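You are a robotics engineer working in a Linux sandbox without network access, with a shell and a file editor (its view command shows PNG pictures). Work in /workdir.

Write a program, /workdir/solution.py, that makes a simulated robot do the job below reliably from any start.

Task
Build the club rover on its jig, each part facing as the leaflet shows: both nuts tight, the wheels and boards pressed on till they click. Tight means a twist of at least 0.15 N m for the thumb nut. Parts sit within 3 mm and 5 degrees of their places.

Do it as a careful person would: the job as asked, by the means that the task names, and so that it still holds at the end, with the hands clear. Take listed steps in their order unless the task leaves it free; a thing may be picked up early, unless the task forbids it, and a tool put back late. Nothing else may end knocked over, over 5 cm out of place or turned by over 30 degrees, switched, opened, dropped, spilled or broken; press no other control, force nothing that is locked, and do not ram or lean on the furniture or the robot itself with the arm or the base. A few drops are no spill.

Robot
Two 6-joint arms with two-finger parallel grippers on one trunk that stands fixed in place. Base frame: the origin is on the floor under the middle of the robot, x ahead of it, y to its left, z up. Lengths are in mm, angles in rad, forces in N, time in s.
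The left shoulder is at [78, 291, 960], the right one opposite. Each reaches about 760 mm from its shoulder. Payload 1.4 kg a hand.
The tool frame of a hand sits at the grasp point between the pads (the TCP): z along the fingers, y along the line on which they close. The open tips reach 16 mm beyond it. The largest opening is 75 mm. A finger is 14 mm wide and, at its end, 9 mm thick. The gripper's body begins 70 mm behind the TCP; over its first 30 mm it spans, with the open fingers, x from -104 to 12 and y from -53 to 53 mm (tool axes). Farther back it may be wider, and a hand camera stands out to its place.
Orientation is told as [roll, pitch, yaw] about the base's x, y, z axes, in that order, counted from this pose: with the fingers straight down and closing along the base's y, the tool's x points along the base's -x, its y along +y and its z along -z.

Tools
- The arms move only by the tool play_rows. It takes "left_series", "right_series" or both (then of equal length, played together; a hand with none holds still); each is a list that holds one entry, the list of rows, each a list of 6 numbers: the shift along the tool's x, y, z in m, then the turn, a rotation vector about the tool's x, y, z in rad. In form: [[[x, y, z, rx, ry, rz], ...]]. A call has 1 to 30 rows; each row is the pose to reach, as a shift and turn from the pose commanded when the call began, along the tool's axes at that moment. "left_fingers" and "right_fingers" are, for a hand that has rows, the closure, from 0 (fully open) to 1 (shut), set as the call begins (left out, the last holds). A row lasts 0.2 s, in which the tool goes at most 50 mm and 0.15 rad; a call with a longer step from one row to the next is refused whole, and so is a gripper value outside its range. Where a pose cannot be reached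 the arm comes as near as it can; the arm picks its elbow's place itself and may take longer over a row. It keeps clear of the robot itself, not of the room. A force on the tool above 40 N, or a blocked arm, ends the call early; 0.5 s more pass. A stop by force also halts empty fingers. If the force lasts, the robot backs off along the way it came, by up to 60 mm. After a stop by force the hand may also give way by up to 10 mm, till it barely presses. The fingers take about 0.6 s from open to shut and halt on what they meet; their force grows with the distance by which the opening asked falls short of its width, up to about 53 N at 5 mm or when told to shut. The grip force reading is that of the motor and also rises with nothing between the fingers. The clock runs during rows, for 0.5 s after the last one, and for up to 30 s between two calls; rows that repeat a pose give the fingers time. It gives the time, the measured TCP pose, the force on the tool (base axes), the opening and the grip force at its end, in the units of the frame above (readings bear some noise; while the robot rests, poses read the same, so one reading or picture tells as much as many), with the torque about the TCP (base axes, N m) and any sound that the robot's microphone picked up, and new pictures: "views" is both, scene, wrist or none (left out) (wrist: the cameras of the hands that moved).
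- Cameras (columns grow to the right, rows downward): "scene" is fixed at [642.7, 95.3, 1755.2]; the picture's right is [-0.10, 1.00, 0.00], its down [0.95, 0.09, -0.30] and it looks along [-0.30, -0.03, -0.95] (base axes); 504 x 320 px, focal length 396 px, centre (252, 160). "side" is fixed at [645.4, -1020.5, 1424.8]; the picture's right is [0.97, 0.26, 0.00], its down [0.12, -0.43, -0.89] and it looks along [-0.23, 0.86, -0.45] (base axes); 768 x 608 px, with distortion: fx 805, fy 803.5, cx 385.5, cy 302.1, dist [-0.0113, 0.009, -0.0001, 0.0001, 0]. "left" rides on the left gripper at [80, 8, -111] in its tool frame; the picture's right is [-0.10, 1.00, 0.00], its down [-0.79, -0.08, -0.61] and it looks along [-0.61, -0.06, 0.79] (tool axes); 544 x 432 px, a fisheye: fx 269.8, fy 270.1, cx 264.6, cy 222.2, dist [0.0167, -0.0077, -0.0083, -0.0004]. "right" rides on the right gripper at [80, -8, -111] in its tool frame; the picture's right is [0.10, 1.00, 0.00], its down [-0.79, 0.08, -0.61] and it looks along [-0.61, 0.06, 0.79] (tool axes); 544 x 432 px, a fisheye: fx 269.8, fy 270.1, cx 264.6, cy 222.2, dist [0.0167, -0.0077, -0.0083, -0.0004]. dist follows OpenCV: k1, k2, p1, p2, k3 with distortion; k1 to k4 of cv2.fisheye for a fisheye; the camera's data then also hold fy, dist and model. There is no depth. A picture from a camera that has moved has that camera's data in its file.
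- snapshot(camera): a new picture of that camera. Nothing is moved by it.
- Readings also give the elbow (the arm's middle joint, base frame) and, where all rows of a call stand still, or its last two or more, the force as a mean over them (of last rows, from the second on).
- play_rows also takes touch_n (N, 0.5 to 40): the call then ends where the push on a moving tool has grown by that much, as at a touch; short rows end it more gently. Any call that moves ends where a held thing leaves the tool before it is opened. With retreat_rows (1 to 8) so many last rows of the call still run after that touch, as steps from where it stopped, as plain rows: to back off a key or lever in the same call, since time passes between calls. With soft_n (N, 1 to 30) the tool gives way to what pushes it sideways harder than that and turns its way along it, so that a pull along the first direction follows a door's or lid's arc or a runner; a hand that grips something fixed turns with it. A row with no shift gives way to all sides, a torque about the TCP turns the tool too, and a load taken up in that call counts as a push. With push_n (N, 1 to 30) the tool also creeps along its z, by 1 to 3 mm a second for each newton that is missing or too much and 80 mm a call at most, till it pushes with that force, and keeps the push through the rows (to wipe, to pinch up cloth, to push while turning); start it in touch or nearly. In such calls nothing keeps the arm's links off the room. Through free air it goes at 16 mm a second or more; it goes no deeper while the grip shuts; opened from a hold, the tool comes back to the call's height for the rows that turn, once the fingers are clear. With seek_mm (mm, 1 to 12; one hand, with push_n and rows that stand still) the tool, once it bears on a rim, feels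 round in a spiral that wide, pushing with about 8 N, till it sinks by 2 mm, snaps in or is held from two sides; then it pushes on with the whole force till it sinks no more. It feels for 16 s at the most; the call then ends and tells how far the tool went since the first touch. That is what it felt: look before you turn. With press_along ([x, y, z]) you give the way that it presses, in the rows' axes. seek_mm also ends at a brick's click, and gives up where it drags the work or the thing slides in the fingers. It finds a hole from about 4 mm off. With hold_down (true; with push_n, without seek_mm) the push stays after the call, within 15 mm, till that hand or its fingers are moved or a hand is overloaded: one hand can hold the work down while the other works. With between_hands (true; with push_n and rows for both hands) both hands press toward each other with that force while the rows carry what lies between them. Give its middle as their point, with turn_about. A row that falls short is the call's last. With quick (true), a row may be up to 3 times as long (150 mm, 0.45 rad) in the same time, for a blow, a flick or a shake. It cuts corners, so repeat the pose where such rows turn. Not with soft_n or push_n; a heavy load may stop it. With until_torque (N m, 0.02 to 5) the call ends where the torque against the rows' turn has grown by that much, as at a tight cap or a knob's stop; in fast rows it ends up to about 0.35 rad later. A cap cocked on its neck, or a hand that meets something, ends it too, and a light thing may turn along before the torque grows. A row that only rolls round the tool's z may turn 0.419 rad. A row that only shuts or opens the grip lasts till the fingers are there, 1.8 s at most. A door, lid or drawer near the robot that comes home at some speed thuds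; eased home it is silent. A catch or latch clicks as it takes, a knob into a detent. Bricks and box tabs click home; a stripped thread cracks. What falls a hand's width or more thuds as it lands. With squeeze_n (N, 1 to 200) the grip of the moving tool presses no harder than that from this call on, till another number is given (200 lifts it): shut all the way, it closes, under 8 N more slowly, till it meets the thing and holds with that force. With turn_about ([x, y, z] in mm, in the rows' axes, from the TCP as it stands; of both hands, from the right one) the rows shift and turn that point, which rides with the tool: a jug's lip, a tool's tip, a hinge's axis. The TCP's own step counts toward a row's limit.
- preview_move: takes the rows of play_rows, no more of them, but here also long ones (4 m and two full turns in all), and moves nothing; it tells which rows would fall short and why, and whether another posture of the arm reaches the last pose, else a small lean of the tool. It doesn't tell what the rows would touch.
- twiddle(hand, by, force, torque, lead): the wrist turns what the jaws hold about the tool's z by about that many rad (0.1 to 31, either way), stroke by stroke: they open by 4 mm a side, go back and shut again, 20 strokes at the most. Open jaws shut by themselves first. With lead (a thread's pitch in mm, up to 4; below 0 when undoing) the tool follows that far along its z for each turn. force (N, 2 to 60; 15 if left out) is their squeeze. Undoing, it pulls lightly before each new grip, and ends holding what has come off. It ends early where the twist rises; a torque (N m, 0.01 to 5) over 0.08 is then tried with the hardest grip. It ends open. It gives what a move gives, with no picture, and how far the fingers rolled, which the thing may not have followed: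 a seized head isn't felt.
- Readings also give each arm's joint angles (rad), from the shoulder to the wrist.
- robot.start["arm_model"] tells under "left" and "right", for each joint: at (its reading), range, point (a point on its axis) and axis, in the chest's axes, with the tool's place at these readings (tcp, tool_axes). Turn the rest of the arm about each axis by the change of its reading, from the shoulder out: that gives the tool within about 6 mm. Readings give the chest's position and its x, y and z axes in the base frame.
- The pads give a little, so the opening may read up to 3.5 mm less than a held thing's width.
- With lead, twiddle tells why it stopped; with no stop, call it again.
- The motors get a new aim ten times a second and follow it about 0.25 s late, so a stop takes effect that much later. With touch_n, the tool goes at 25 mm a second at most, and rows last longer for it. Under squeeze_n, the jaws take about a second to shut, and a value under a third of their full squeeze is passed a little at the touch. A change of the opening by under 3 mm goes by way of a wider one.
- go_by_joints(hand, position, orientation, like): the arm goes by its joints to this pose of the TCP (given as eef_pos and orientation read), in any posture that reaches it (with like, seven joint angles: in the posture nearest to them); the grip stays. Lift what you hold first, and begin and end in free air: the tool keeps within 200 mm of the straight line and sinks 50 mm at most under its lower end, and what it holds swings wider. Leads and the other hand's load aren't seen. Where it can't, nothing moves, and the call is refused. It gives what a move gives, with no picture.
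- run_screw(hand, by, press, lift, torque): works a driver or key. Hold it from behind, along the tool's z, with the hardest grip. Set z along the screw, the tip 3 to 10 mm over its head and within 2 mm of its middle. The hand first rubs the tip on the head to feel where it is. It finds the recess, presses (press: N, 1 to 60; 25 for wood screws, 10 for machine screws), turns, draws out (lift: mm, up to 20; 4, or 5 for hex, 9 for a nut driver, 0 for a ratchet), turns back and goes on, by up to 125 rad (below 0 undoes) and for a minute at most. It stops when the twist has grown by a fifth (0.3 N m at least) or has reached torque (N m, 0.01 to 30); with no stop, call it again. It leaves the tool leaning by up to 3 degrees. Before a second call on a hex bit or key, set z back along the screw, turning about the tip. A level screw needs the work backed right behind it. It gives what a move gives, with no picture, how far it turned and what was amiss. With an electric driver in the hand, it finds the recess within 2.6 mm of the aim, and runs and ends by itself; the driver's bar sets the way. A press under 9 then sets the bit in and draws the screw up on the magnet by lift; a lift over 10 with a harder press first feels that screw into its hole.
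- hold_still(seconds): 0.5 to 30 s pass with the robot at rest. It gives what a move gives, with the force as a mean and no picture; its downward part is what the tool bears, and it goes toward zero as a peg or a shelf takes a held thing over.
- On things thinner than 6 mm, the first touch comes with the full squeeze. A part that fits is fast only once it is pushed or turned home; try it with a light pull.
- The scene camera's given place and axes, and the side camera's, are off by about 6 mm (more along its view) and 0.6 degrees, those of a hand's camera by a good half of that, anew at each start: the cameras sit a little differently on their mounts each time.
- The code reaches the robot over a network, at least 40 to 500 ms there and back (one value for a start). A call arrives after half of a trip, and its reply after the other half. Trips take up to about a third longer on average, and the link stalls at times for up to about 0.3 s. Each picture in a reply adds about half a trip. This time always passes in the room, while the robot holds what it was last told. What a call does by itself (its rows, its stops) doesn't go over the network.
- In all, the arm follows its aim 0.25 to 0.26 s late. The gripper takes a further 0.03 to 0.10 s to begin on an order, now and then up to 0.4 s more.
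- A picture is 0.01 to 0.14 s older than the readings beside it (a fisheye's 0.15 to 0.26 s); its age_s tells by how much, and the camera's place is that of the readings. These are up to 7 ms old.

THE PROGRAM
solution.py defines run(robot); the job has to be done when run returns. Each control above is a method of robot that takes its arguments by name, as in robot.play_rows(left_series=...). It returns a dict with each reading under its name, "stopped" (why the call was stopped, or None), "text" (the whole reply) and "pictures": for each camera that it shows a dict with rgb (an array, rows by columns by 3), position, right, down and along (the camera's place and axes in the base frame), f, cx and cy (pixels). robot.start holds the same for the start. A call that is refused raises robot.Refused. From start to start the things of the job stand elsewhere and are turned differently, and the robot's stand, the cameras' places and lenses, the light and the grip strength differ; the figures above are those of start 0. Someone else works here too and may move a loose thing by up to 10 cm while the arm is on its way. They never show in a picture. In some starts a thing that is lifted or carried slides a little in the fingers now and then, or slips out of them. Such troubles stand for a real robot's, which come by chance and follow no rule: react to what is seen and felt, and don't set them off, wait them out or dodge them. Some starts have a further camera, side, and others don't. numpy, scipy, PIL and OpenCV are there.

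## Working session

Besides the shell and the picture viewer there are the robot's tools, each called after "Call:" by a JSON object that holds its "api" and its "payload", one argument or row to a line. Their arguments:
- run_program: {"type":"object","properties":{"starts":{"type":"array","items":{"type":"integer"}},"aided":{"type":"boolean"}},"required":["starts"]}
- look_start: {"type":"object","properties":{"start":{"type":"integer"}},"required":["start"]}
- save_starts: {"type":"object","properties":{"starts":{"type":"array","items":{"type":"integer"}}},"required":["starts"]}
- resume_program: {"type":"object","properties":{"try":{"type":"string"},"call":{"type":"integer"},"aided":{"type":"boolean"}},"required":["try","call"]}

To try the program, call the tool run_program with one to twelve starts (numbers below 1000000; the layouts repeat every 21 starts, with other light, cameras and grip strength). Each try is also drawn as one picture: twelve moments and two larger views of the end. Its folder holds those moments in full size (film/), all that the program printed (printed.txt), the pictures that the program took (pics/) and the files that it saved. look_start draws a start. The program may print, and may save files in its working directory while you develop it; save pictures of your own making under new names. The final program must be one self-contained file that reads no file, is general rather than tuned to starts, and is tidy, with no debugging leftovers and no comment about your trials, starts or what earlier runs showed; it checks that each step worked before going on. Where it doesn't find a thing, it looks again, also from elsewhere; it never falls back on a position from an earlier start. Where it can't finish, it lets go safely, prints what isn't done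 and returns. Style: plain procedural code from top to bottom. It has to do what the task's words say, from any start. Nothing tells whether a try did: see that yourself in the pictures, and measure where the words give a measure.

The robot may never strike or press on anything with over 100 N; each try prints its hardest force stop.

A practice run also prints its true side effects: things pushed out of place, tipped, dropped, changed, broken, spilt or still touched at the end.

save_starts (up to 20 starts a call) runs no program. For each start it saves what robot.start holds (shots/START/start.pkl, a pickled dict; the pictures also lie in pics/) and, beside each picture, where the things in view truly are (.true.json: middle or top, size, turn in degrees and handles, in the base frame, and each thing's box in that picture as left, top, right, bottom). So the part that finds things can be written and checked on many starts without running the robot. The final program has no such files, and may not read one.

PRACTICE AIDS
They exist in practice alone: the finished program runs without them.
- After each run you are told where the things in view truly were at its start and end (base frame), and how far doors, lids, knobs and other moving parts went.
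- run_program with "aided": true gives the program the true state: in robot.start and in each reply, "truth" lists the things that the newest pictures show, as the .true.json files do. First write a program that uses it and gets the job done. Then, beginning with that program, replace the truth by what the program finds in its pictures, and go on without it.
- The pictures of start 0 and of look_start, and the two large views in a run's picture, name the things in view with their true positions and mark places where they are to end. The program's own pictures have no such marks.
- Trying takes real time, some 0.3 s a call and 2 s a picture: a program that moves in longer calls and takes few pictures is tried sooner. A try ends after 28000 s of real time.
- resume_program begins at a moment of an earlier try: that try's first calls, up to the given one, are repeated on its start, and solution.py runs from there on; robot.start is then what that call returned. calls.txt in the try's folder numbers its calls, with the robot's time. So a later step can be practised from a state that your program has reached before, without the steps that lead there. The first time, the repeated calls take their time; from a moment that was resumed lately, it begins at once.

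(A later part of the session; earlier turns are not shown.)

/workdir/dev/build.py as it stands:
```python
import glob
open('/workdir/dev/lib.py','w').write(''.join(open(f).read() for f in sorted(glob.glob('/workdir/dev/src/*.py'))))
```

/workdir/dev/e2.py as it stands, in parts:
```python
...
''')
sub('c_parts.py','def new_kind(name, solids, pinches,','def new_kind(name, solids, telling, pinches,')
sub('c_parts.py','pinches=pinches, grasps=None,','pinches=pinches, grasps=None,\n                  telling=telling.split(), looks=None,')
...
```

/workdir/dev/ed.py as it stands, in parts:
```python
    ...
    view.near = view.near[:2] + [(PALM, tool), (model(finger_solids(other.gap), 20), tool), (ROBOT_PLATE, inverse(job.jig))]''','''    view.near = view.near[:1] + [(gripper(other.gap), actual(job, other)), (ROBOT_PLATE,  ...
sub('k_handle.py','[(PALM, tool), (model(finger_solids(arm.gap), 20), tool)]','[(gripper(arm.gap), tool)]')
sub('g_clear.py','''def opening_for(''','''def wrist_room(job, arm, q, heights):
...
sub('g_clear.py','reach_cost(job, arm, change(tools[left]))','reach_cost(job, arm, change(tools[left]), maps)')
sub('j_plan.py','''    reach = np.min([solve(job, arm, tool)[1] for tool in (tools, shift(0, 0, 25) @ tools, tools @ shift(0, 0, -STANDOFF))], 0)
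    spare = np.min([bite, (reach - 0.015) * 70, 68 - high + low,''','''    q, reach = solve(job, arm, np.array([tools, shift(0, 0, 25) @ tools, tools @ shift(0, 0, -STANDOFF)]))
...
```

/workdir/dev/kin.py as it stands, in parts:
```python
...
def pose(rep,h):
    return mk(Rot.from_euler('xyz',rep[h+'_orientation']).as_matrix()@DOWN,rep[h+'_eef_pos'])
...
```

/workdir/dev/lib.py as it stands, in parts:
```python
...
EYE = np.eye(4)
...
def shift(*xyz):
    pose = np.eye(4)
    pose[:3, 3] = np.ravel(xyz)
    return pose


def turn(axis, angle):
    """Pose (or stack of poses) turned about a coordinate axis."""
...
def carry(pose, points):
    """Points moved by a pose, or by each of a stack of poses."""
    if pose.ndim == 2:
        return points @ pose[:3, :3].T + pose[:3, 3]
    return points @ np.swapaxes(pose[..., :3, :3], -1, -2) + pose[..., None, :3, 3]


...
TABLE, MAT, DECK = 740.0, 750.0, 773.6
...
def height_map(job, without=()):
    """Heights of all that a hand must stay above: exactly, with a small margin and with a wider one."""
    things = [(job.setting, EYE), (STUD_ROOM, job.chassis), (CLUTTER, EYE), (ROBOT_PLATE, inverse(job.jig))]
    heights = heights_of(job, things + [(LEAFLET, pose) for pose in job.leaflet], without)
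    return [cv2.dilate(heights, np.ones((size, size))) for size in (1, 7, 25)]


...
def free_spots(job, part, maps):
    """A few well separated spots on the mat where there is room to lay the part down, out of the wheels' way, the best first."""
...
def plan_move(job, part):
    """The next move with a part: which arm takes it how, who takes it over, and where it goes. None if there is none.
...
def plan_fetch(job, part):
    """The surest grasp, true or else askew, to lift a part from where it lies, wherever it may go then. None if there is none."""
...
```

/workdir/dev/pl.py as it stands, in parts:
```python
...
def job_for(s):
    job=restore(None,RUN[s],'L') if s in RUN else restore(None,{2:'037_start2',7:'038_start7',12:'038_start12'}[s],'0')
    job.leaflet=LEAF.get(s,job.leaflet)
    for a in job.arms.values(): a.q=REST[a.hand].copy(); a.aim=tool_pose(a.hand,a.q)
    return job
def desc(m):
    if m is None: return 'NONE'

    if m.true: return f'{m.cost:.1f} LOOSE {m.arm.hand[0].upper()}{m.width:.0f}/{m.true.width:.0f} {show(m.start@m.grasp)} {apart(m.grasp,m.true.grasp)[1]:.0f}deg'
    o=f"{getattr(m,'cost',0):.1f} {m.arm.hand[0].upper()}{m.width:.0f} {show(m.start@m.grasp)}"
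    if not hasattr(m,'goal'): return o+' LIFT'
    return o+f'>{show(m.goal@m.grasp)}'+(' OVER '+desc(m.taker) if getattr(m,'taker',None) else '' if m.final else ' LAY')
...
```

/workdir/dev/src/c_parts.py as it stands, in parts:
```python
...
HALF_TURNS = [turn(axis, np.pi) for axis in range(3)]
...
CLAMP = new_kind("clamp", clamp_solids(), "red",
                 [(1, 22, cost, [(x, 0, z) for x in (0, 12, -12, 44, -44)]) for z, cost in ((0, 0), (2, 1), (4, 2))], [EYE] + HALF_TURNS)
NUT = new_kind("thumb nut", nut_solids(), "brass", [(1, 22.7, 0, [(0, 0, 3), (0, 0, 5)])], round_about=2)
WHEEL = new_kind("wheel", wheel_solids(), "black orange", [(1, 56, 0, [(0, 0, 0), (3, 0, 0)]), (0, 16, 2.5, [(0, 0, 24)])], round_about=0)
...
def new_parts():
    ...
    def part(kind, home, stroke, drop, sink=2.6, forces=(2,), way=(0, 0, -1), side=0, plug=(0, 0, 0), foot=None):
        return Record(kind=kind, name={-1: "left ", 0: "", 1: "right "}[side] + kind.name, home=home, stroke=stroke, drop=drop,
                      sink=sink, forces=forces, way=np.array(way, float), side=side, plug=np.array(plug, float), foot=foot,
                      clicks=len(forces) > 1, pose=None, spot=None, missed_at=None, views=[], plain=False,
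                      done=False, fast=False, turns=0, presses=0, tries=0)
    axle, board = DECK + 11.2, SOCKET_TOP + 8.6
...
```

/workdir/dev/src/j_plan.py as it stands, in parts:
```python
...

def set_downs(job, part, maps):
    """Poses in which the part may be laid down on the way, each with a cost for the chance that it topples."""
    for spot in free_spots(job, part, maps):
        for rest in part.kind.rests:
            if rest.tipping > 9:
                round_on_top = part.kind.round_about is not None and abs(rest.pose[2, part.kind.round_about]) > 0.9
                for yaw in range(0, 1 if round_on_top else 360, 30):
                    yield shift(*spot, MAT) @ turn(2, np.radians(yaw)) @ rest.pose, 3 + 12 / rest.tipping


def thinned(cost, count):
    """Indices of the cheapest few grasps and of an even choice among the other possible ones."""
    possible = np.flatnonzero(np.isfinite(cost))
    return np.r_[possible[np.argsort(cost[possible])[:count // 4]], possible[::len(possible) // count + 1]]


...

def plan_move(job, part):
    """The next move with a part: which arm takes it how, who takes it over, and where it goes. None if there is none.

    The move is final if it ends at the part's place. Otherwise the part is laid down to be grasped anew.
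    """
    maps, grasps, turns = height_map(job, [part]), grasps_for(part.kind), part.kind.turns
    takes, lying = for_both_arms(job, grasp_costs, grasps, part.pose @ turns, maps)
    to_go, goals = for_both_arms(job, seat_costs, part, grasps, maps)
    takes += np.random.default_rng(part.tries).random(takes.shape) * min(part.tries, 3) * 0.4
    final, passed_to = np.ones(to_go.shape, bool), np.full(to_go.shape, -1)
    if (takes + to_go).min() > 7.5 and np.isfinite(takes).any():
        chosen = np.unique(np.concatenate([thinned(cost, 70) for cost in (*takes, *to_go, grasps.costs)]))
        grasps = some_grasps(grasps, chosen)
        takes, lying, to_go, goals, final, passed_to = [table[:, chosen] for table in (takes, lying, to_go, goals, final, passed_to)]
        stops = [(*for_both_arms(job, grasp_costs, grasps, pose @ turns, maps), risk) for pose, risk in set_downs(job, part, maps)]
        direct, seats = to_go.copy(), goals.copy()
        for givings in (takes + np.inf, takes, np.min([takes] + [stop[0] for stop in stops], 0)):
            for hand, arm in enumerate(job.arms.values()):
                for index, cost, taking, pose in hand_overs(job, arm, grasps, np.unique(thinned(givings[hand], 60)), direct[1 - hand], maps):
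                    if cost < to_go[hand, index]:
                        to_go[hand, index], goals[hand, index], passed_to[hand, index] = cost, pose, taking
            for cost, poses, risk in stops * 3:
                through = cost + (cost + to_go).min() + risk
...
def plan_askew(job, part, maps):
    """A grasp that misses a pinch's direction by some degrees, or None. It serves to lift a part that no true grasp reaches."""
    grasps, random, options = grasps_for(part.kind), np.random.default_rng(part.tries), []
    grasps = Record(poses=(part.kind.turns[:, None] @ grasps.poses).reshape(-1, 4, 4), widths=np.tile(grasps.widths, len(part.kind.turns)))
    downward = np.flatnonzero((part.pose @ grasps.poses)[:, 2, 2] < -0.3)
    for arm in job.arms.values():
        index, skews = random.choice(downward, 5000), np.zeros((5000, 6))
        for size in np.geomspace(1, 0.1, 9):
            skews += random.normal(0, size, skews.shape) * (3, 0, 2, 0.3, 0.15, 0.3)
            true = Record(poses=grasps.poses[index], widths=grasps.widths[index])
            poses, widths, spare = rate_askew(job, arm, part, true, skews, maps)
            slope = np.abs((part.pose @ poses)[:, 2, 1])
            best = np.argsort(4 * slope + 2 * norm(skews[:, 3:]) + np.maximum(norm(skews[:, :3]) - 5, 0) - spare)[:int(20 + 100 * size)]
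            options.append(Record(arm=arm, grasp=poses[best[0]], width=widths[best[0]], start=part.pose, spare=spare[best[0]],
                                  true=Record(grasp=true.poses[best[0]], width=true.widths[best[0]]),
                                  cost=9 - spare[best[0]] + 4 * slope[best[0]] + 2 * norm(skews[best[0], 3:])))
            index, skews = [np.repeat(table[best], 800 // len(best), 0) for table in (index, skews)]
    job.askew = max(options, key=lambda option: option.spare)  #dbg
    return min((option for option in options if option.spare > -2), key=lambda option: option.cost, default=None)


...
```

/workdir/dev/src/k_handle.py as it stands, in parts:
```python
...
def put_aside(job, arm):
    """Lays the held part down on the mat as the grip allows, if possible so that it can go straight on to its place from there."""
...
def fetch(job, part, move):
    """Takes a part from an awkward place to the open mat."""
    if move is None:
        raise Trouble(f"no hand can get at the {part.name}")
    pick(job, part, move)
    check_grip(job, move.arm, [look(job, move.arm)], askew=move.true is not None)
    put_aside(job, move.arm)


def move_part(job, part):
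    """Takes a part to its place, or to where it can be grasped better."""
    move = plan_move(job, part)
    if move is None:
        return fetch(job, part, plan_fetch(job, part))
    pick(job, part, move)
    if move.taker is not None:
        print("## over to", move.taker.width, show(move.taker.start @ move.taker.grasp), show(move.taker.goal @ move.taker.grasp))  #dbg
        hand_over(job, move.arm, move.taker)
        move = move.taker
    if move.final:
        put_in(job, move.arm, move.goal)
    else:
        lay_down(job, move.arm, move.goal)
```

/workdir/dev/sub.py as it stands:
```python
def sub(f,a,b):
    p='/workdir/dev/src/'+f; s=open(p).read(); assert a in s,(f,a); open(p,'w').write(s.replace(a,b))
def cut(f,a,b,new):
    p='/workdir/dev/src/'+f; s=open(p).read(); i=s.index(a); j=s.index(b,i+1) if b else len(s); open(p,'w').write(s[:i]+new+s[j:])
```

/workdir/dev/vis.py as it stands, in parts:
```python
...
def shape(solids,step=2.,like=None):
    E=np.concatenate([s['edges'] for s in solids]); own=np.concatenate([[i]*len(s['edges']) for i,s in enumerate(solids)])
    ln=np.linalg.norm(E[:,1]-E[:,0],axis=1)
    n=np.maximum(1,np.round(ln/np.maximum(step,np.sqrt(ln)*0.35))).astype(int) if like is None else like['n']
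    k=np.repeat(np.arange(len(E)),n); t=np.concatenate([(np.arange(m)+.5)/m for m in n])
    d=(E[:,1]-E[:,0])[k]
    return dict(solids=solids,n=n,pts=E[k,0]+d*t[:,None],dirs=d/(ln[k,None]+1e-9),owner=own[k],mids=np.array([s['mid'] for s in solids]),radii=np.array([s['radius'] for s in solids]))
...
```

```bash
cd /workdir/dev; export OMP_NUM_THREADS=1 OPENBLAS_NUM_THREADS=1; cat > t51.py <<'E'
from pl import *
rnd=np.random.default_rng(1)
for s in eval(sys.argv[1]):
    job=job_for(s)
    for k,p in enumerate(job.parts):
        if k in eval(sys.argv[2]):
            maps=height_map(job,[p]); spots=free_spots(job,p,maps)
            for r,rest in enumerate(p.kind.rests):
                if rest.tipping<6: continue
                spot=spots[rnd.integers(min(2,len(spots)))]; yaw=rnd.uniform(0,6.28)
                p.pose=shift(*spot,MAT)@turn(2,yaw)@rest.pose
                t=time.time(); m=plan_move(job,p)
                print(s,k,p.name,'rest',r,f'tip{rest.tipping:.0f}',rest.pose[2,:3].round(1),spot,desc(m) if m else 'NONE! '+desc(plan_fetch(job,p)),f'{time.time()-t:.0f}s',flush=True)
        p.pose=p.home
E
(python3 t51.py "[17]" "[0,1,3,4,6,8,9,10]" > a.txt & python3 t51.py "[0,3,5,15,19]" "[3]" > b.txt; wait); cat a.txt b.txt
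```

```text
17 0 battery holder rest 0 tip63 [0. 0. 1.] [ -90 -120] 1.8 R58 cY t20@162>cY t20@180 4s
17 0 battery holder rest 1 tip35 [-0.  0. -1.] [110 -10] 5.8 L58 cX t25@52>cZ t81@54 OVER 0.0 R32 cY t88@-149>cX t0@-90 12s
17 0 battery holder rest 2 tip24 [1. 0. 0.] [110 -10] NONE! 4.5 LOOSE L58/58 cX t20@112 0deg 7s
17 0 battery holder rest 3 tip14 [0. 1. 0.] [110 -10] 3.4 R32 cX t60@-118>cX t30@90 1s
17 1 left motor rest 0 tip37 [-0.  0. -1.] [-120 -100] 2.8 R19 cX t25@-123>cX t25@90 3s
17 1 left motor rest 1 tip37 [0. 0. 1.] [110 -10] 5.8 R19 cX t15@108>cY t88@-145 OVER 0.0 L19 cY t65@49>cX t45@90 14s
17 1 left motor rest 2 tip33 [1. 0. 0.] [-120 -100] 7.0 L22 cY t5@-179>cZ t55@65 OVER 0.0 R19 cY t57@-171>cX t50@90 12s
17 1 left motor rest 3 tip17 [ 0. -1.  0.] [-120 -100] 6.5 L19 cX t5@104>cY t5@-150 LAY 8s
17 1 left motor rest 4 tip13 [-1.   0.3  0. ] [110 -10] 6.7 R22 cY t48@177>cZ t79@-144 OVER 0.0 L19 cX t62@36>cX t60@90 14s
17 1 left motor rest 5 tip13 [0. 1. 0.] [-120 -100] 7.3 L19 cY t40@19>cX t50@90 LAY 7s
17 1 left motor rest 6 tip7 [-0.6 -0.8  0. ] [-120 -100] 2.7 R19 cX t51@138>cX t50@90 1s
17 3 clamp rest 0 tip70 [0. 0. 1.] [140 -40] 3.7 R22 cY t5@145>cY t5@180 6s
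0 3 clamp rest 0 tip70 [0. 0. 1.] [140 -80] 4.5 L22 cY t5@-18>cY t5@-0 5sTraceback (most recent call last):
  File "/workdir/dev/t51.py", line 13, in <module>
    print(s,k,p.name,'rest',r,f'tip{rest.tipping:.0f}',rest.pose[2,:3].round(1),spot,desc(m) if m else 'NONE! '+desc(plan_fetch(job,p)),f'{time.time()-t:.0f}s',flush=True)
                                                                                                                     ~~~~~~~~~~^^^^^^^
  File "/workdir/dev/lib.py", line 1887, in plan_fetch
    return plan_askew(job, part, maps)
  File "/workdir/dev/lib.py", line 1865, in plan_askew
    index, skews = random.choice(downward, 5000), np.zeros((5000, 6))
                   ~~~~~~~~~~~~~^^^^^^^^^^^^^^^^
  File "numpy/random/_generator.pyx", line 869, in numpy.random._generator.Generator.choice
ValueError: a cannot be empty unless no samples are taken
Traceback (most recent call last):
  File "/workdir/dev/t51.py", line 13, in <module>
    print(s,k,p.name,'rest',r,f'tip{rest.tipping:.0f}',rest.pose[2,:3].round(1),spot,desc(m) if m else 'NONE! '+desc(plan_fetch(job,p)),f'{time.time()-t:.0f}s',flush=True)
                                                                                                                     ~~~~~~~~~~^^^^^^^
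  File "/workdir/dev/lib.py", line 1887, in plan_fetch
    return plan_askew(job, part, maps)
  File "/workdir/dev/lib.py", line 1865, in plan_askew
    index, skews = random.choice(downward, 5000), np.zeros((5000, 6))
                   ~~~~~~~~~~~~~^^^^^^^^^^^^^^^^
  File "numpy/random/_generator.pyx", line 869, in numpy.random._generator.Generator.choice
ValueError: a cannot be empty unless no samples are taken
```

```bash
cd /workdir/dev; export OMP_NUM_THREADS=1 OPENBLAS_NUM_THREADS=1; python3 - <<'E'
from sub import *
sub('c_parts.py','''                 [(1, 22, cost, [(x, 0, z) for x in (0, 12, -12, 44, -44)]) for z, cost in ((0, 0), (2, 1), (4, 2))], [EYE] + HALF_TURNS)''',
'''                 [(1, 22, cost, [(x, 0, z) for x in (0, 12, -12, 44, -44)]) for z, cost in ((0, 0), (2, 1), (4, 2))]
                 + [(2, 8, 1.5, [(x, 3, 0) for x in (0, 44, -44)])], [EYE] + HALF_TURNS)''')
sub('j_plan.py','''    for arm in job.arms.values():
        index, skews = random.choice''','''    for arm in job.arms.values() if len(downward) else ():
        index, skews = random.choice''')
sub('j_plan.py','''    job.askew = max(options, key=lambda option: option.spare)  #dbg
''','')
E
python3 build.py; (python3 t51.py "[17]" "[3,4,6,8,9,10]" > a.txt & python3 t51.py "[0,3,5,15,19]" "[3]" > b.txt; wait); cat a.txt b.txt
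```

```text
17 3 clamp rest 0 tip70 [0. 0. 1.] [140 -40] 3.7 R22 cY t5@162>cY t5@180 6s
17 3 clamp rest 1 tip20 [0. 1. 0.] [-140  -90] 7.2 L8 cX t5@52>cZ t53@77 OVER 0.0 R22 cY t41@-123>cY t25@-180 12s
17 4 left thumb nut rest 0 tip62 [-0.  0. -1.] [-100 -110] NONE! 5.4 LOOSE L24/23 cX t0@12 3deg 9s
17 4 left thumb nut rest 1 tip38 [0. 0. 1.] [-100 -110] 1.4 R23 cY t20@-178>cY t20@165 1s
17 4 left thumb nut rest 2 tip7 [0.6 0.8 0. ] [ 160 -110] NONE! 0.8 R23 cY t12@-17 LIFT 15s
17 6 left wheel rest 0 tip73 [-1.  0.  0.] [-120 -100] 11.6 R56 cX t20@123>cX t53@144 OVER 0.0 L16 cZ t57@29>cX t35@90 6s
17 6 left wheel rest 1 tip73 [1. 0. 0.] [150 -60] 9.9 R56 cX t0@146>cX t70@130 OVER 0.0 L16 cY t57@26>cX t30@90 6s
17 8 controller rest 0 tip53 [0. 0. 1.] [160 -90] 1.1 R44 cX t0@104>cX t0@-90 2s
17 8 controller rest 1 tip11 [ 0.  -0.9  0.4] [-120 -100] 1.6 R44 cY t44@-166>cX t20@90 0s
17 8 controller rest 2 tip9 [ 0.   0.2 -1. ] [160 -90] 6.2 R44 cY t16@19>cZ t87@-140 OVER 0.0 L52 cY t69@47>cY t25@0 9s
17 8 controller rest 3 tip8 [-0.9  0.   0.4] [160 -90] 6.2 R52 cX t49@-132>cX t15@-60 LAY 6s
17 8 controller rest 4 tip8 [-1.   0.   0.1] [160 -90] 5.9 L52 cY t8@145>cY t71@52 OVER 0.0 R52 cY t68@-147>cY t40@180 14s
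17 8 controller rest 5 tip8 [0.9 0.  0.4] [-120 -100] 2.0 L52 cX t59@94>cY t5@180 0s
17 8 controller rest 6 tip8 [1.  0.  0.1] [160 -90] 3.1 R52 cX t32@-90>cY t55@180 0s
17 9 line sensor rest 0 tip54 [0. 1. 0.] [140 -40] 7.6 L28 cY t1@85>cY t64@24 OVER 0.0 R29 cX t48@141>cY t10@180 12s
17 9 line sensor rest 1 tip21 [ 0.  -0.6  0.8] [140 -40] NONE! 5.9 LOOSE L38/29 cY t7@-57 30deg 6s
17 9 line sensor rest 2 tip14 [0. 0. 1.] [-140  -90] 0.9 L29 cX t5@81>cY t5@180 0s
17 9 line sensor rest 3 tip12 [-1.  0.  0.] [-140  -90] 6.4 L29 cY t35@15>cX t55@60 LAY 7s
17 9 line sensor rest 4 tip12 [1. 0. 0.] [-140  -90] 2.0 L29 cX t60@58>cY t30@180 0s
17 10 sonar rest 0 tip55 [ 0.  -1.  -0.1] [ 120 -100] 9.0 L16 cY t21@-30>cY t37@102 OVER 0.0 R13 cZ t58@-112>cY t0@0 11s
17 10 sonar rest 1 tip38 [0. 1. 0.] [ 120 -100] 6.6 R21 cY t45@-138>cY t55@175 OVER 0.0 L13 cZ t59@49>cY t10@0 12s
17 10 sonar rest 2 tip23 [ 0.   0.2 -1. ] [-110 -110] NONE! 0.6 L45 cX t3@134 LIFT 8s
0 3 clamp rest 0 tip70 [0. 0. 1.] [140 -80] 4.5 L22 cY t5@-18>cY t5@-0 6s
0 3 clamp rest 1 tip20 [0. 1. 0.] [-140  -90] 8.5 R8 cX t25@52>cX t53@142 OVER 0.0 L22 cZ t46@-1>cY t5@0 8s
3 3 clamp rest 0 tip70 [0. 0. 1.] [-140  -80] 8.0 L22 cX t5@112>cX t85@64 OVER 0.0 R22 cX t70@-117>cY t30@180 9s
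3 3 clamp rest 1 tip20 [0. 1. 0.] [-140  -80] 7.4 L8 cY t50@152>cZ t60@54 OVER 0.0 R22 cY t56@-122>cY t35@180 10s
5 3 clamp rest 0 tip70 [0. 0. 1.] [-140  -80] 5.1 R22 cY t5@147>cY t9@58 3s
5 3 clamp rest 1 tip20 [0. 1. 0.] [140 -70] 7.1 L8 cY t50@18>cY t69@16 OVER 0.0 R22 cZ t53@153>cY t25@180 10s
15 3 clamp rest 0 tip70 [0. 0. 1.] [-140  -80] 5.9 L22 cX t25@91>cY t25@-0 2s
15 3 clamp rest 1 tip20 [0. 1. 0.] [-140  -80] 7.3 R8 cY t5@14>cZ t50@99 OVER 0.0 L22 cY t57@-30>cY t35@-0 8s
19 3 clamp rest 0 tip70 [0. 0. 1.] [-260   20] 3.6 L22 cX t0@0>cY t0@0 6s
19 3 clamp rest 1 tip20 [0. 1. 0.] [140 -70] 7.0 R8 cX t25@109>cY t51@-166 OVER 0.0 L22 cZ t53@57>cY t10@0 21s
```

```bash
cd /workdir; grep -h "trying again\|; again" runs/04[4-9]*/log.txt runs/05*/log.txt | sed 's/.*[]0-9]\(the \|a pose\|no \|there \|a move\)/\1/' | cut -c1-110 | sort | uniq -c | sort -rn | head -40; grep -l "slipped out" runs/*/log.txt runs/*/printed.txt; ls -d runs/04[4-9]* runs/05* | wc -l; grep -h "^ *grip\| grip " runs/04[4-9]*/log.txt runs/05*/log.txt | sed 's/.*grip [0-9.]* [0-9]* \[//; s/\].*//' | awk '{if (sqrt($1*$1+$3*$3)>4.5 || $5*$5>64) print}' | head -50
```

```text
      7 a pose is out of the left arm's reach; trying again
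      6 the line sensor is not between the fingers; trying again
      5 the sonar is not where it was; trying again
      4 the left thumb nut is not between the fingers; trying again
      3 the right wheel does not go in; trying again
      3 the controller is not where it was; trying again
      2 the right motor is not where it was; trying again
      2 the nut is not between the fingers; trying again
      2 the left thumb nut is not where it was; trying again
      2 the left motor is not between the fingers; trying again
      2 the left arm finds no clear way; trying again
      1 the sonar is not between the fingers; trying again
      1 the sonar does not go in; trying again
      1 the right arm finds no clear way; trying again
      1 the line sensor does not go in; trying again
      1 the left wheel does not go in; trying again
      1 the clamp does not go in; trying again
      1 no hand can get at the left thumb nut; trying again
      1 a pose is out of the right arm's reach; trying again
      1  refit 0.69 [0.78 0.68 1.72] True [ 0.2  0.1  0.   0.  -0.  -0.3] close [-0.5 -0.9  0.8] 1.9  close [-0.1 -0.5
      1  refit 0.68 [0.72 0.64 1.52] True [-0.   0.4 -0.  -0.  -0.   0.7] >> 268 ['stopped in row 2 (left hand): the f
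      1  refit 0.64 [1.   0.52 1.48] True [ 0.   0.  -0.1 -0.   0.   0.7] >> 262 ['stopped in row 6 (left hand): the f
      1  refit 0.64 [0.99 0.5  1.46] True [-0.1 -0.  -0.  -0.  -0.   0.3] close [-1.3  0.3  2.1]  >> 168 ['stopped in 
      1  refit 0.64 [0.88 0.63 1.54] True [ 0.1 -0.1 -0.1 -0.  -0.  -0.8] >> 250 ['stopped in row 7 (right hand): the 
      1  refit 0.63 [0.63 0.51 0.73] True [-0.  -0.2  0.   0.  -0.  -1.6] >> 321 ['stopped in row 5 (left hand): the f
      1  refit 0.62 [1.   0.49 0.9 ] True [-0.6  0.4 -0.4  0.   0.  -1. ] >> 240 ['stopped in row 3 (left hand): the f
      1  refit 0.62 [0.65 0.54 0.14] True [-0.1 -0.1 -0.   0.  -0.  -1.5] >> 335 ['stopped in row 6 (left hand): the f
      1  refit 0.61 [0.59 0.46 0.57] True [ 0.  -0.2  0.1 -0.   0.  -1.1] >> 297 ['stopped in row 1 (left hand): the f
      1  refit 0.61 [0.55 0.43 1.77] True [ 0.1 -0.1  0.1 -0.   0.  -0.1] >> 349 ['stopped in row 7 (left hand): the f
      1  refit 0.59 [1.   0.4  1.52] True [-0.3  0.2 -0.2  0.   0.  -0.3] >> 276 ['stopped in row 3 (left hand): the f
      1  refit 0.59 [0.66 0.54 0.53] True [ 1.4 -1.6  1.4  0.3 -1.2 -2.9] >> 282 ['stopped in row 4 (left hand): the f
      1  >> 40 ['stopped in row 1 (left hand): the held thing left the tool; the commanded pose is now the measured on
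      1  >> 120 ['stopped in row 4 (right hand): the held thing left the tool; the commanded pose is now the measured 
      1   hover [1 1] [ 0.3 -0.4  0. ] >> 112 ['stopped in row 17 (right hand): the force on the tool passed its limit
runs/035_start12/printed.txt
31
11.3  0.4  4.2  0.  19.4 -0. 
 1.8 -0.8 10.3  1.6 14.5  0.2
 3.4 -0.3  2.9 -0.2 13.4  1.5
0.6 0.1 0.9 0.2 9.3 1.2
 4.7  0.3  1.6 -0.1  1.2  0.1
 0.8 -0.5 -2.2 -0.7 13.6 -0.2
  1.    0.   -4.8   1.  -10.1   1.4
 -2.9   3.3   0.6 -11.    9.1  11.5
 4.5  0.1 -2.5 -0.7  0.1  0.1
 3.4 -0.4 -4.   0.5  2.5  1. 
 6.4 -0.4  1.8  1.1  0.5  0.1
 1.4  0.4 -4.4 -0.1  5.4  0.6
-1.8  0.5  4.9  4.1  3.2 -7.3
 6.2  0.1  9.9  0.1 12.5 -0.2
-6.9 -1.1 -3.2  0.7 -7.8  0.2
 2.5  1.6 -4.7 -0.6 -1.  -0.8
-3.   0.9  3.8 -0.3 -2.7  0.8
  6.2  -0.7 -10.4  -0.5  19.1  -0.6
 -0.5   0.5  -2.8  -0.3 -12.5  -0.3
```

```bash
cd /workdir; grep -B3 -A7 "held thing left" runs/04[0-9]*/log.txt runs/05*/log.txt | cut -c1-260 | sed 's/runs\///; s/log.txt//'; grep -c "held thing left" runs/*/printed.txt | grep -v ":0"
```

```text
042_start223/-## controller right 52.0 cX t45@101 LIFT 2.0 t 59.2
042_start223/- refit 0.47 [0.53 1.59] [ 0.3  0.  -0.1  0.   0.  -0.2] close [-0.6  0.   0.3] gap 51.0 52.0
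042_start223/- grip 0.56 185 [-0.2 -0.   1.3 -0.4 -0.3 -0.5]
042_start223/: >> 39 ['heard: thud', 'stopped in row 10 (right hand): the held thing left the tool; the commanded pose is now the measured one'] the right arm was stopped: stopped in row 10 (right hand): the held thing left the tool; the commanded 
042_start223/-## sonar left 24.0 cY t50@35 LOOSE 4.5 4.9 t 109.0
042_start223/- refit 0.36 [0.17 0.32] [ 0.   0.2  0.2 -0.   0.   1.7]the sonar is not where it was; trying again
042_start223/- closely sonar [ 15. 132. 757.] [0.56 1.41 1.53]
042_start223/-## sonar left 38.0 cX t39@46 LOOSE 4.5 5.2 t 161.0
042_start223/- refit 0.5 [0.5  0.98] [-0.  -0.  -0.1  0.  -0.   0.1] close [ 0.   0.7 -0.1] gap 20.4 38.0
042_start223/- grip 0.56 144 [-7.5 -1.2 -0.7  1.6 -2.2  3.3]
042_start223/- grip 0.44 105 [ 1.6  0.  -0.7  0.2  1.7 -0.7]
--
053_start266/- closely left motor [-53.  46. 785.] [0.44 1.89 1.23]
053_start266/-## left motor right 22.0 cX t59@84 LOOSE 4.5 4.7 t 296.3
053_start266/- refit 0.39 [0.91 0.27 0.63] True [ 0.1 -0.1  0.1 -0.2  0.   0.4] close [ 0.  -1.  -0.7] gap 24.3 22.0
053_start266/: >> 120 ['stopped in row 4 (right hand): the held thing left the tool; the commanded pose is now the measured one'] the right arm was stopped: stopped in row 4 (right hand): the held thing left the tool; the commanded pose is now the 
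053_start266/- grip 0.26 81 [ 6.4 -0.4  1.8  1.1  0.5  0.1]
053_start266/- closely left motor [-134.  -95.  764.] [0.55 1.43 1.29]
053_start266/-## left motor left 18.8 cX t15@121 cX t15@90 2.5 t 363.3
053_start266/- refit 0.49 [0.98 0.51 1.78] True [ 0.  -0.  -0.1  0.   0.   0.3] close [-0.1 -1.   0.1] gap 17.6 18.8
053_start266/- grip 0.54 126 [-2.1 -0.3  1.2 -0.  -1.  -0.3]
053_start266/- watch 370 0.1 [-0.8  0.2 -0.5] grip 0.51 297 [ 0.9  0.2 -0.8  0.1  0.7  0.1]
053_start266/-  hover [-1  1] [ 0.9 -1.2 -0.3] level [-1.  0.  0.] end [-0.1 -0.8  0.2 -0.6 -0.6 -0.2] True
--
055_start284/-CKPT E 30 t 59.0
055_start284/-## battery holder left 32.0 cX t30@85 cX t30@90 2.7 t 59.0
055_start284/- refit 0.58 [1.   0.65 1.77] True [ 0.1 -0.1  0.3  0.  -0.  -0.2] close [-0.2  0.9  1.4]  gap 30.8 32.0
055_start284/: >> 40 ['stopped in row 1 (left hand): the held thing left the tool; the commanded pose is now the measured one'] the left arm was stopped: stopped in row 1 (left hand): the held thing left the tool; the commanded pose is now the meas
055_start284/- closely battery holder [-284.   13.  760.] [  0.63   2.4  150.37]
055_start284/-## battery holder left 32.0 cX t35@85 cX t35@90 3.0 t 112.5
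055_start284/- refit 0.62 [1.   0.65 1.84] True [ 0.1  0.  -0.2  0.   0.   0. ] close [-0.1 -0.7 -0.2]  gap 30.6 32.0
055_start284/- grip 0.54 202 [ 0.8 -0.1  1.4  0.6  0.1 -0. ]
055_start284/- watch 310 0.3 [-0.9 -0.1 -0.3] grip 0.52 390 [-0.9  0.1  0.7 -0.1 -0.5  0. ]
055_start284/-  hover [ 1 -1] [-0.9 -0.3 -1.4] level [ 2.6 -2.  -1.4] end [-0.2 -0.5 -2.9  0.2  0.5  0.5] True
055_start284/-  push 2.0 [-1.2 -0.4 -2.8]
runs/023_start19/printed.txt:1
```

```bash
cd /workdir/dev; export OMP_NUM_THREADS=1 OPENBLAS_NUM_THREADS=1; python3 - <<'E'
from sub import *
cut('j_plan.py','def set_downs','def thinned','''def set_downs(job, part, maps, slant=0.0):
    """Poses in which the part may be laid down on the way, each with a cost for the chance that it topples.

    It is let go aslant by the share `slant` of the angle that would tip it over.
    """
    for spot in free_spots(job, part, maps):
        for rest in [rest for rest in part.kind.rests if rest.tipping > 9]:
            round_on_top = part.kind.round_about is not None and abs(rest.pose[2, part.kind.round_about]) > 0.9
            for angle in {-slant * rest.tipping, slant * rest.tipping}:
                pose = turn(0, np.radians(angle)) @ rest.pose
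                height = MAT - carry(pose, part.kind.shape.corners)[:, 2].min()
                for yaw in range(0, 1 if round_on_top and not slant else 360, 30):
                    yield shift(*spot, height) @ turn(2, np.radians(yaw)) @ pose, 3 + 12 / rest.tipping


''')
sub('j_plan.py','def plan_move(job, part):','def plan_move(job, part, slant=0.0):')
sub('j_plan.py','for pose, risk in set_downs(job, part, maps)]','for pose, risk in set_downs(job, part, maps, slant)]')
sub('k_handle.py','''    move = plan_move(job, part)
    if move is None:
        return fetch''','''    move = plan_move(job, part) or (plan_move(job, part, 0.45) if part.fetched else None)
    if move is None:
        return fetch''')
sub('k_handle.py','''    put_aside(job, move.arm)


def move_part''','''    put_aside(job, move.arm)
    part.fetched = True


def move_part''')
sub('c_parts.py','done=False, fast=False,','done=False, fast=False, fetched=False,')
sub('c_parts.py','''[(1, 22.7, 0, [(0, 0, 3), (0, 0, 5)])], round_about=2)''','''[(1, 22.7, 0, [(0, 0, 3), (0, 0, 5)]), (1, 22.7, 2.5, [(0, 0, 0.5)])], round_about=2)''')
E
sed -i 's/m=plan_move(job,p)$/m=plan_move(job,p) or plan_move(job,p,0.45)/' t51.py
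python3 build.py; (python3 t51.py "[17]" "[4,9,10]" > a.txt & python3 t51.py "[0,5]" "[4,10]" > b.txt; wait); cat a.txt b.txt
```

```text
17 4 left thumb nut rest 0 tip62 [-0.  0. -1.] [ 160 -110] NONE! 3.3 R23 cY t0@0 LIFT 62s
17 4 left thumb nut rest 1 tip38 [0. 0. 1.] [-100 -110] 1.4 R23 cY t20@-173>cY t20@165 2s
17 4 left thumb nut rest 2 tip7 [0.6 0.8 0. ] [-100 -110] 7.2 L23 cY t21@145>cY t53@30 LAY 58s
17 9 line sensor rest 0 tip54 [0. 1. 0.] [-140  -90] 7.6 L28 cY t1@62>cY t64@24 OVER 0.0 R29 cX t48@141>cY t10@180 7s
17 9 line sensor rest 1 tip21 [ 0.  -0.6  0.8] [140 -40] NONE! 5.9 LOOSE R38/29 cY t12@118 30deg 4s
17 9 line sensor rest 2 tip14 [0. 0. 1.] [-140  -90] 0.9 L29 cY t0@-162>cY t0@0 0s
17 9 line sensor rest 3 tip12 [-1.  0.  0.] [140 -40] 7.0 L29 cX t10@91>cY t10@30 LAY 5s
17 9 line sensor rest 4 tip12 [1. 0. 0.] [140 -40] 5.8 R29 cY t5@-166>cX t5@-120 LAY 5s
17 10 sonar rest 0 tip55 [ 0.  -1.  -0.1] [-110 -110] 7.4 L16 cX t41@112>cZ t75@73 OVER 0.0 R13 cX t35@-174>cY t0@0 10s
17 10 sonar rest 1 tip38 [0. 1. 0.] [ 120 -100] 7.1 R21 cX t0@59>cZ t53@-173 OVER 0.0 L13 cX t39@28>cY t10@180 13s
17 10 sonar rest 2 tip23 [ 0.   0.2 -1. ] [ 120 -100] 11.4 L45 cY t3@-42>cY t7@-30 LAY 23s
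0 4 left thumb nut rest 0 tip62 [-0.  0. -1.] [  10 -130] NONE! 3.3 L23 cX t0@-41 LIFT 57s
0 4 left thumb nut rest 1 tip38 [0. 0. 1.] [ 100 -110] 1.1 L23 cX t0@0>cX t0@0 2s
0 4 left thumb nut rest 2 tip7 [0.6 0.8 0. ] [ 100 -110] 6.6 R23 cY t21@145>cY t53@30 LAY 55s
0 10 sonar rest 0 tip55 [ 0.  -1.  -0.1] [-120 -100] 7.5 R16 cY t50@146>cZ t68@120 OVER 0.0 L13 cX t44@-1>cY t5@180 7s
0 10 sonar rest 1 tip38 [0. 1. 0.] [ 110 -110] 7.7 R21 cY t15@-33>cZ t51@150 OVER 0.0 L13 cX t40@-10>cY t5@180 7s
0 10 sonar rest 2 tip23 [ 0.   0.2 -1. ] [-120 -100] 13.1 L45 cX t22@-72>cX t55@60 LAY 7s
5 4 left thumb nut rest 0 tip62 [-0.  0. -1.] [-180 -120] NONE! 3.3 L23 cY t0@-89 LIFT 66s
5 4 left thumb nut rest 1 tip38 [0. 0. 1.] [-180 -120] 1.5 R23 cX t25@134>cX t25@105 2s
5 4 left thumb nut rest 2 tip7 [0.6 0.8 0. ] [ -90 -120] 6.6 L23 cY t21@-44>cX t53@60 LAY 60s
5 10 sonar rest 0 tip55 [ 0.  -1.  -0.1] [-160 -100] 8.0 L16 cX t45@102>cZ t56@75 OVER 0.0 R13 cY t56@-156>cY t10@180 7s
5 10 sonar rest 1 tip38 [0. 1. 0.] [-160 -100] 6.8 L21 cX t55@48>cZ t67@29 OVER 0.0 R13 cX t35@179>cY t10@180 8s
5 10 sonar rest 2 tip23 [ 0.   0.2 -1. ] [-160 -100] NONE! 0.7 L45 cX t3@55 LIFT 22s
```

```bash
cd /workdir/dev; export OMP_NUM_THREADS=1 OPENBLAS_NUM_THREADS=1; python3 - <<'E'
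from sub import *
sub('c_parts.py','''(1, 22.7, 2.5, [(0, 0, 0.5)])]''','''(0, 22.7, 2.5, [(0, 0, 0.5)])]''')
E
python3 build.py; sed -i 's/if rest.tipping<6: continue/if rest.tipping<6 or (len(sys.argv)>3 and r not in eval(sys.argv[3])): continue/' t51.py; (python3 t51.py "[17,3]" "[4]" "[0]" > a.txt & python3 t51.py "[0,5]" "[4]" "[0]" > b.txt; wait); cat a.txt b.txt
```

```text
17 4 left thumb nut rest 0 tip62 [-0.  0. -1.] [ 160 -110] 9.8 R23 cY t0@-18>cZ t81@-153 OVER 0.0 L23 cY t60@35>cX t40@90 9s
3 4 left thumb nut rest 0 tip62 [-0.  0. -1.] [110   0] 10.0 R23 cX t0@52>cZ t80@-149 OVER 0.0 L23 cY t56@44>cX t45@90 6s
0 4 left thumb nut rest 0 tip62 [-0.  0. -1.] [  10 -130] 9.8 R23 cY t0@-32>cZ t79@113 OVER 0.0 L23 cX t58@-56>cX t45@75 8s
5 4 left thumb nut rest 0 tip62 [-0.  0. -1.] [ -90 -120] 10.0 L23 cY t0@78>cZ t85@12 OVER 0.0 R23 cY t56@-176>cX t40@105 8s
```

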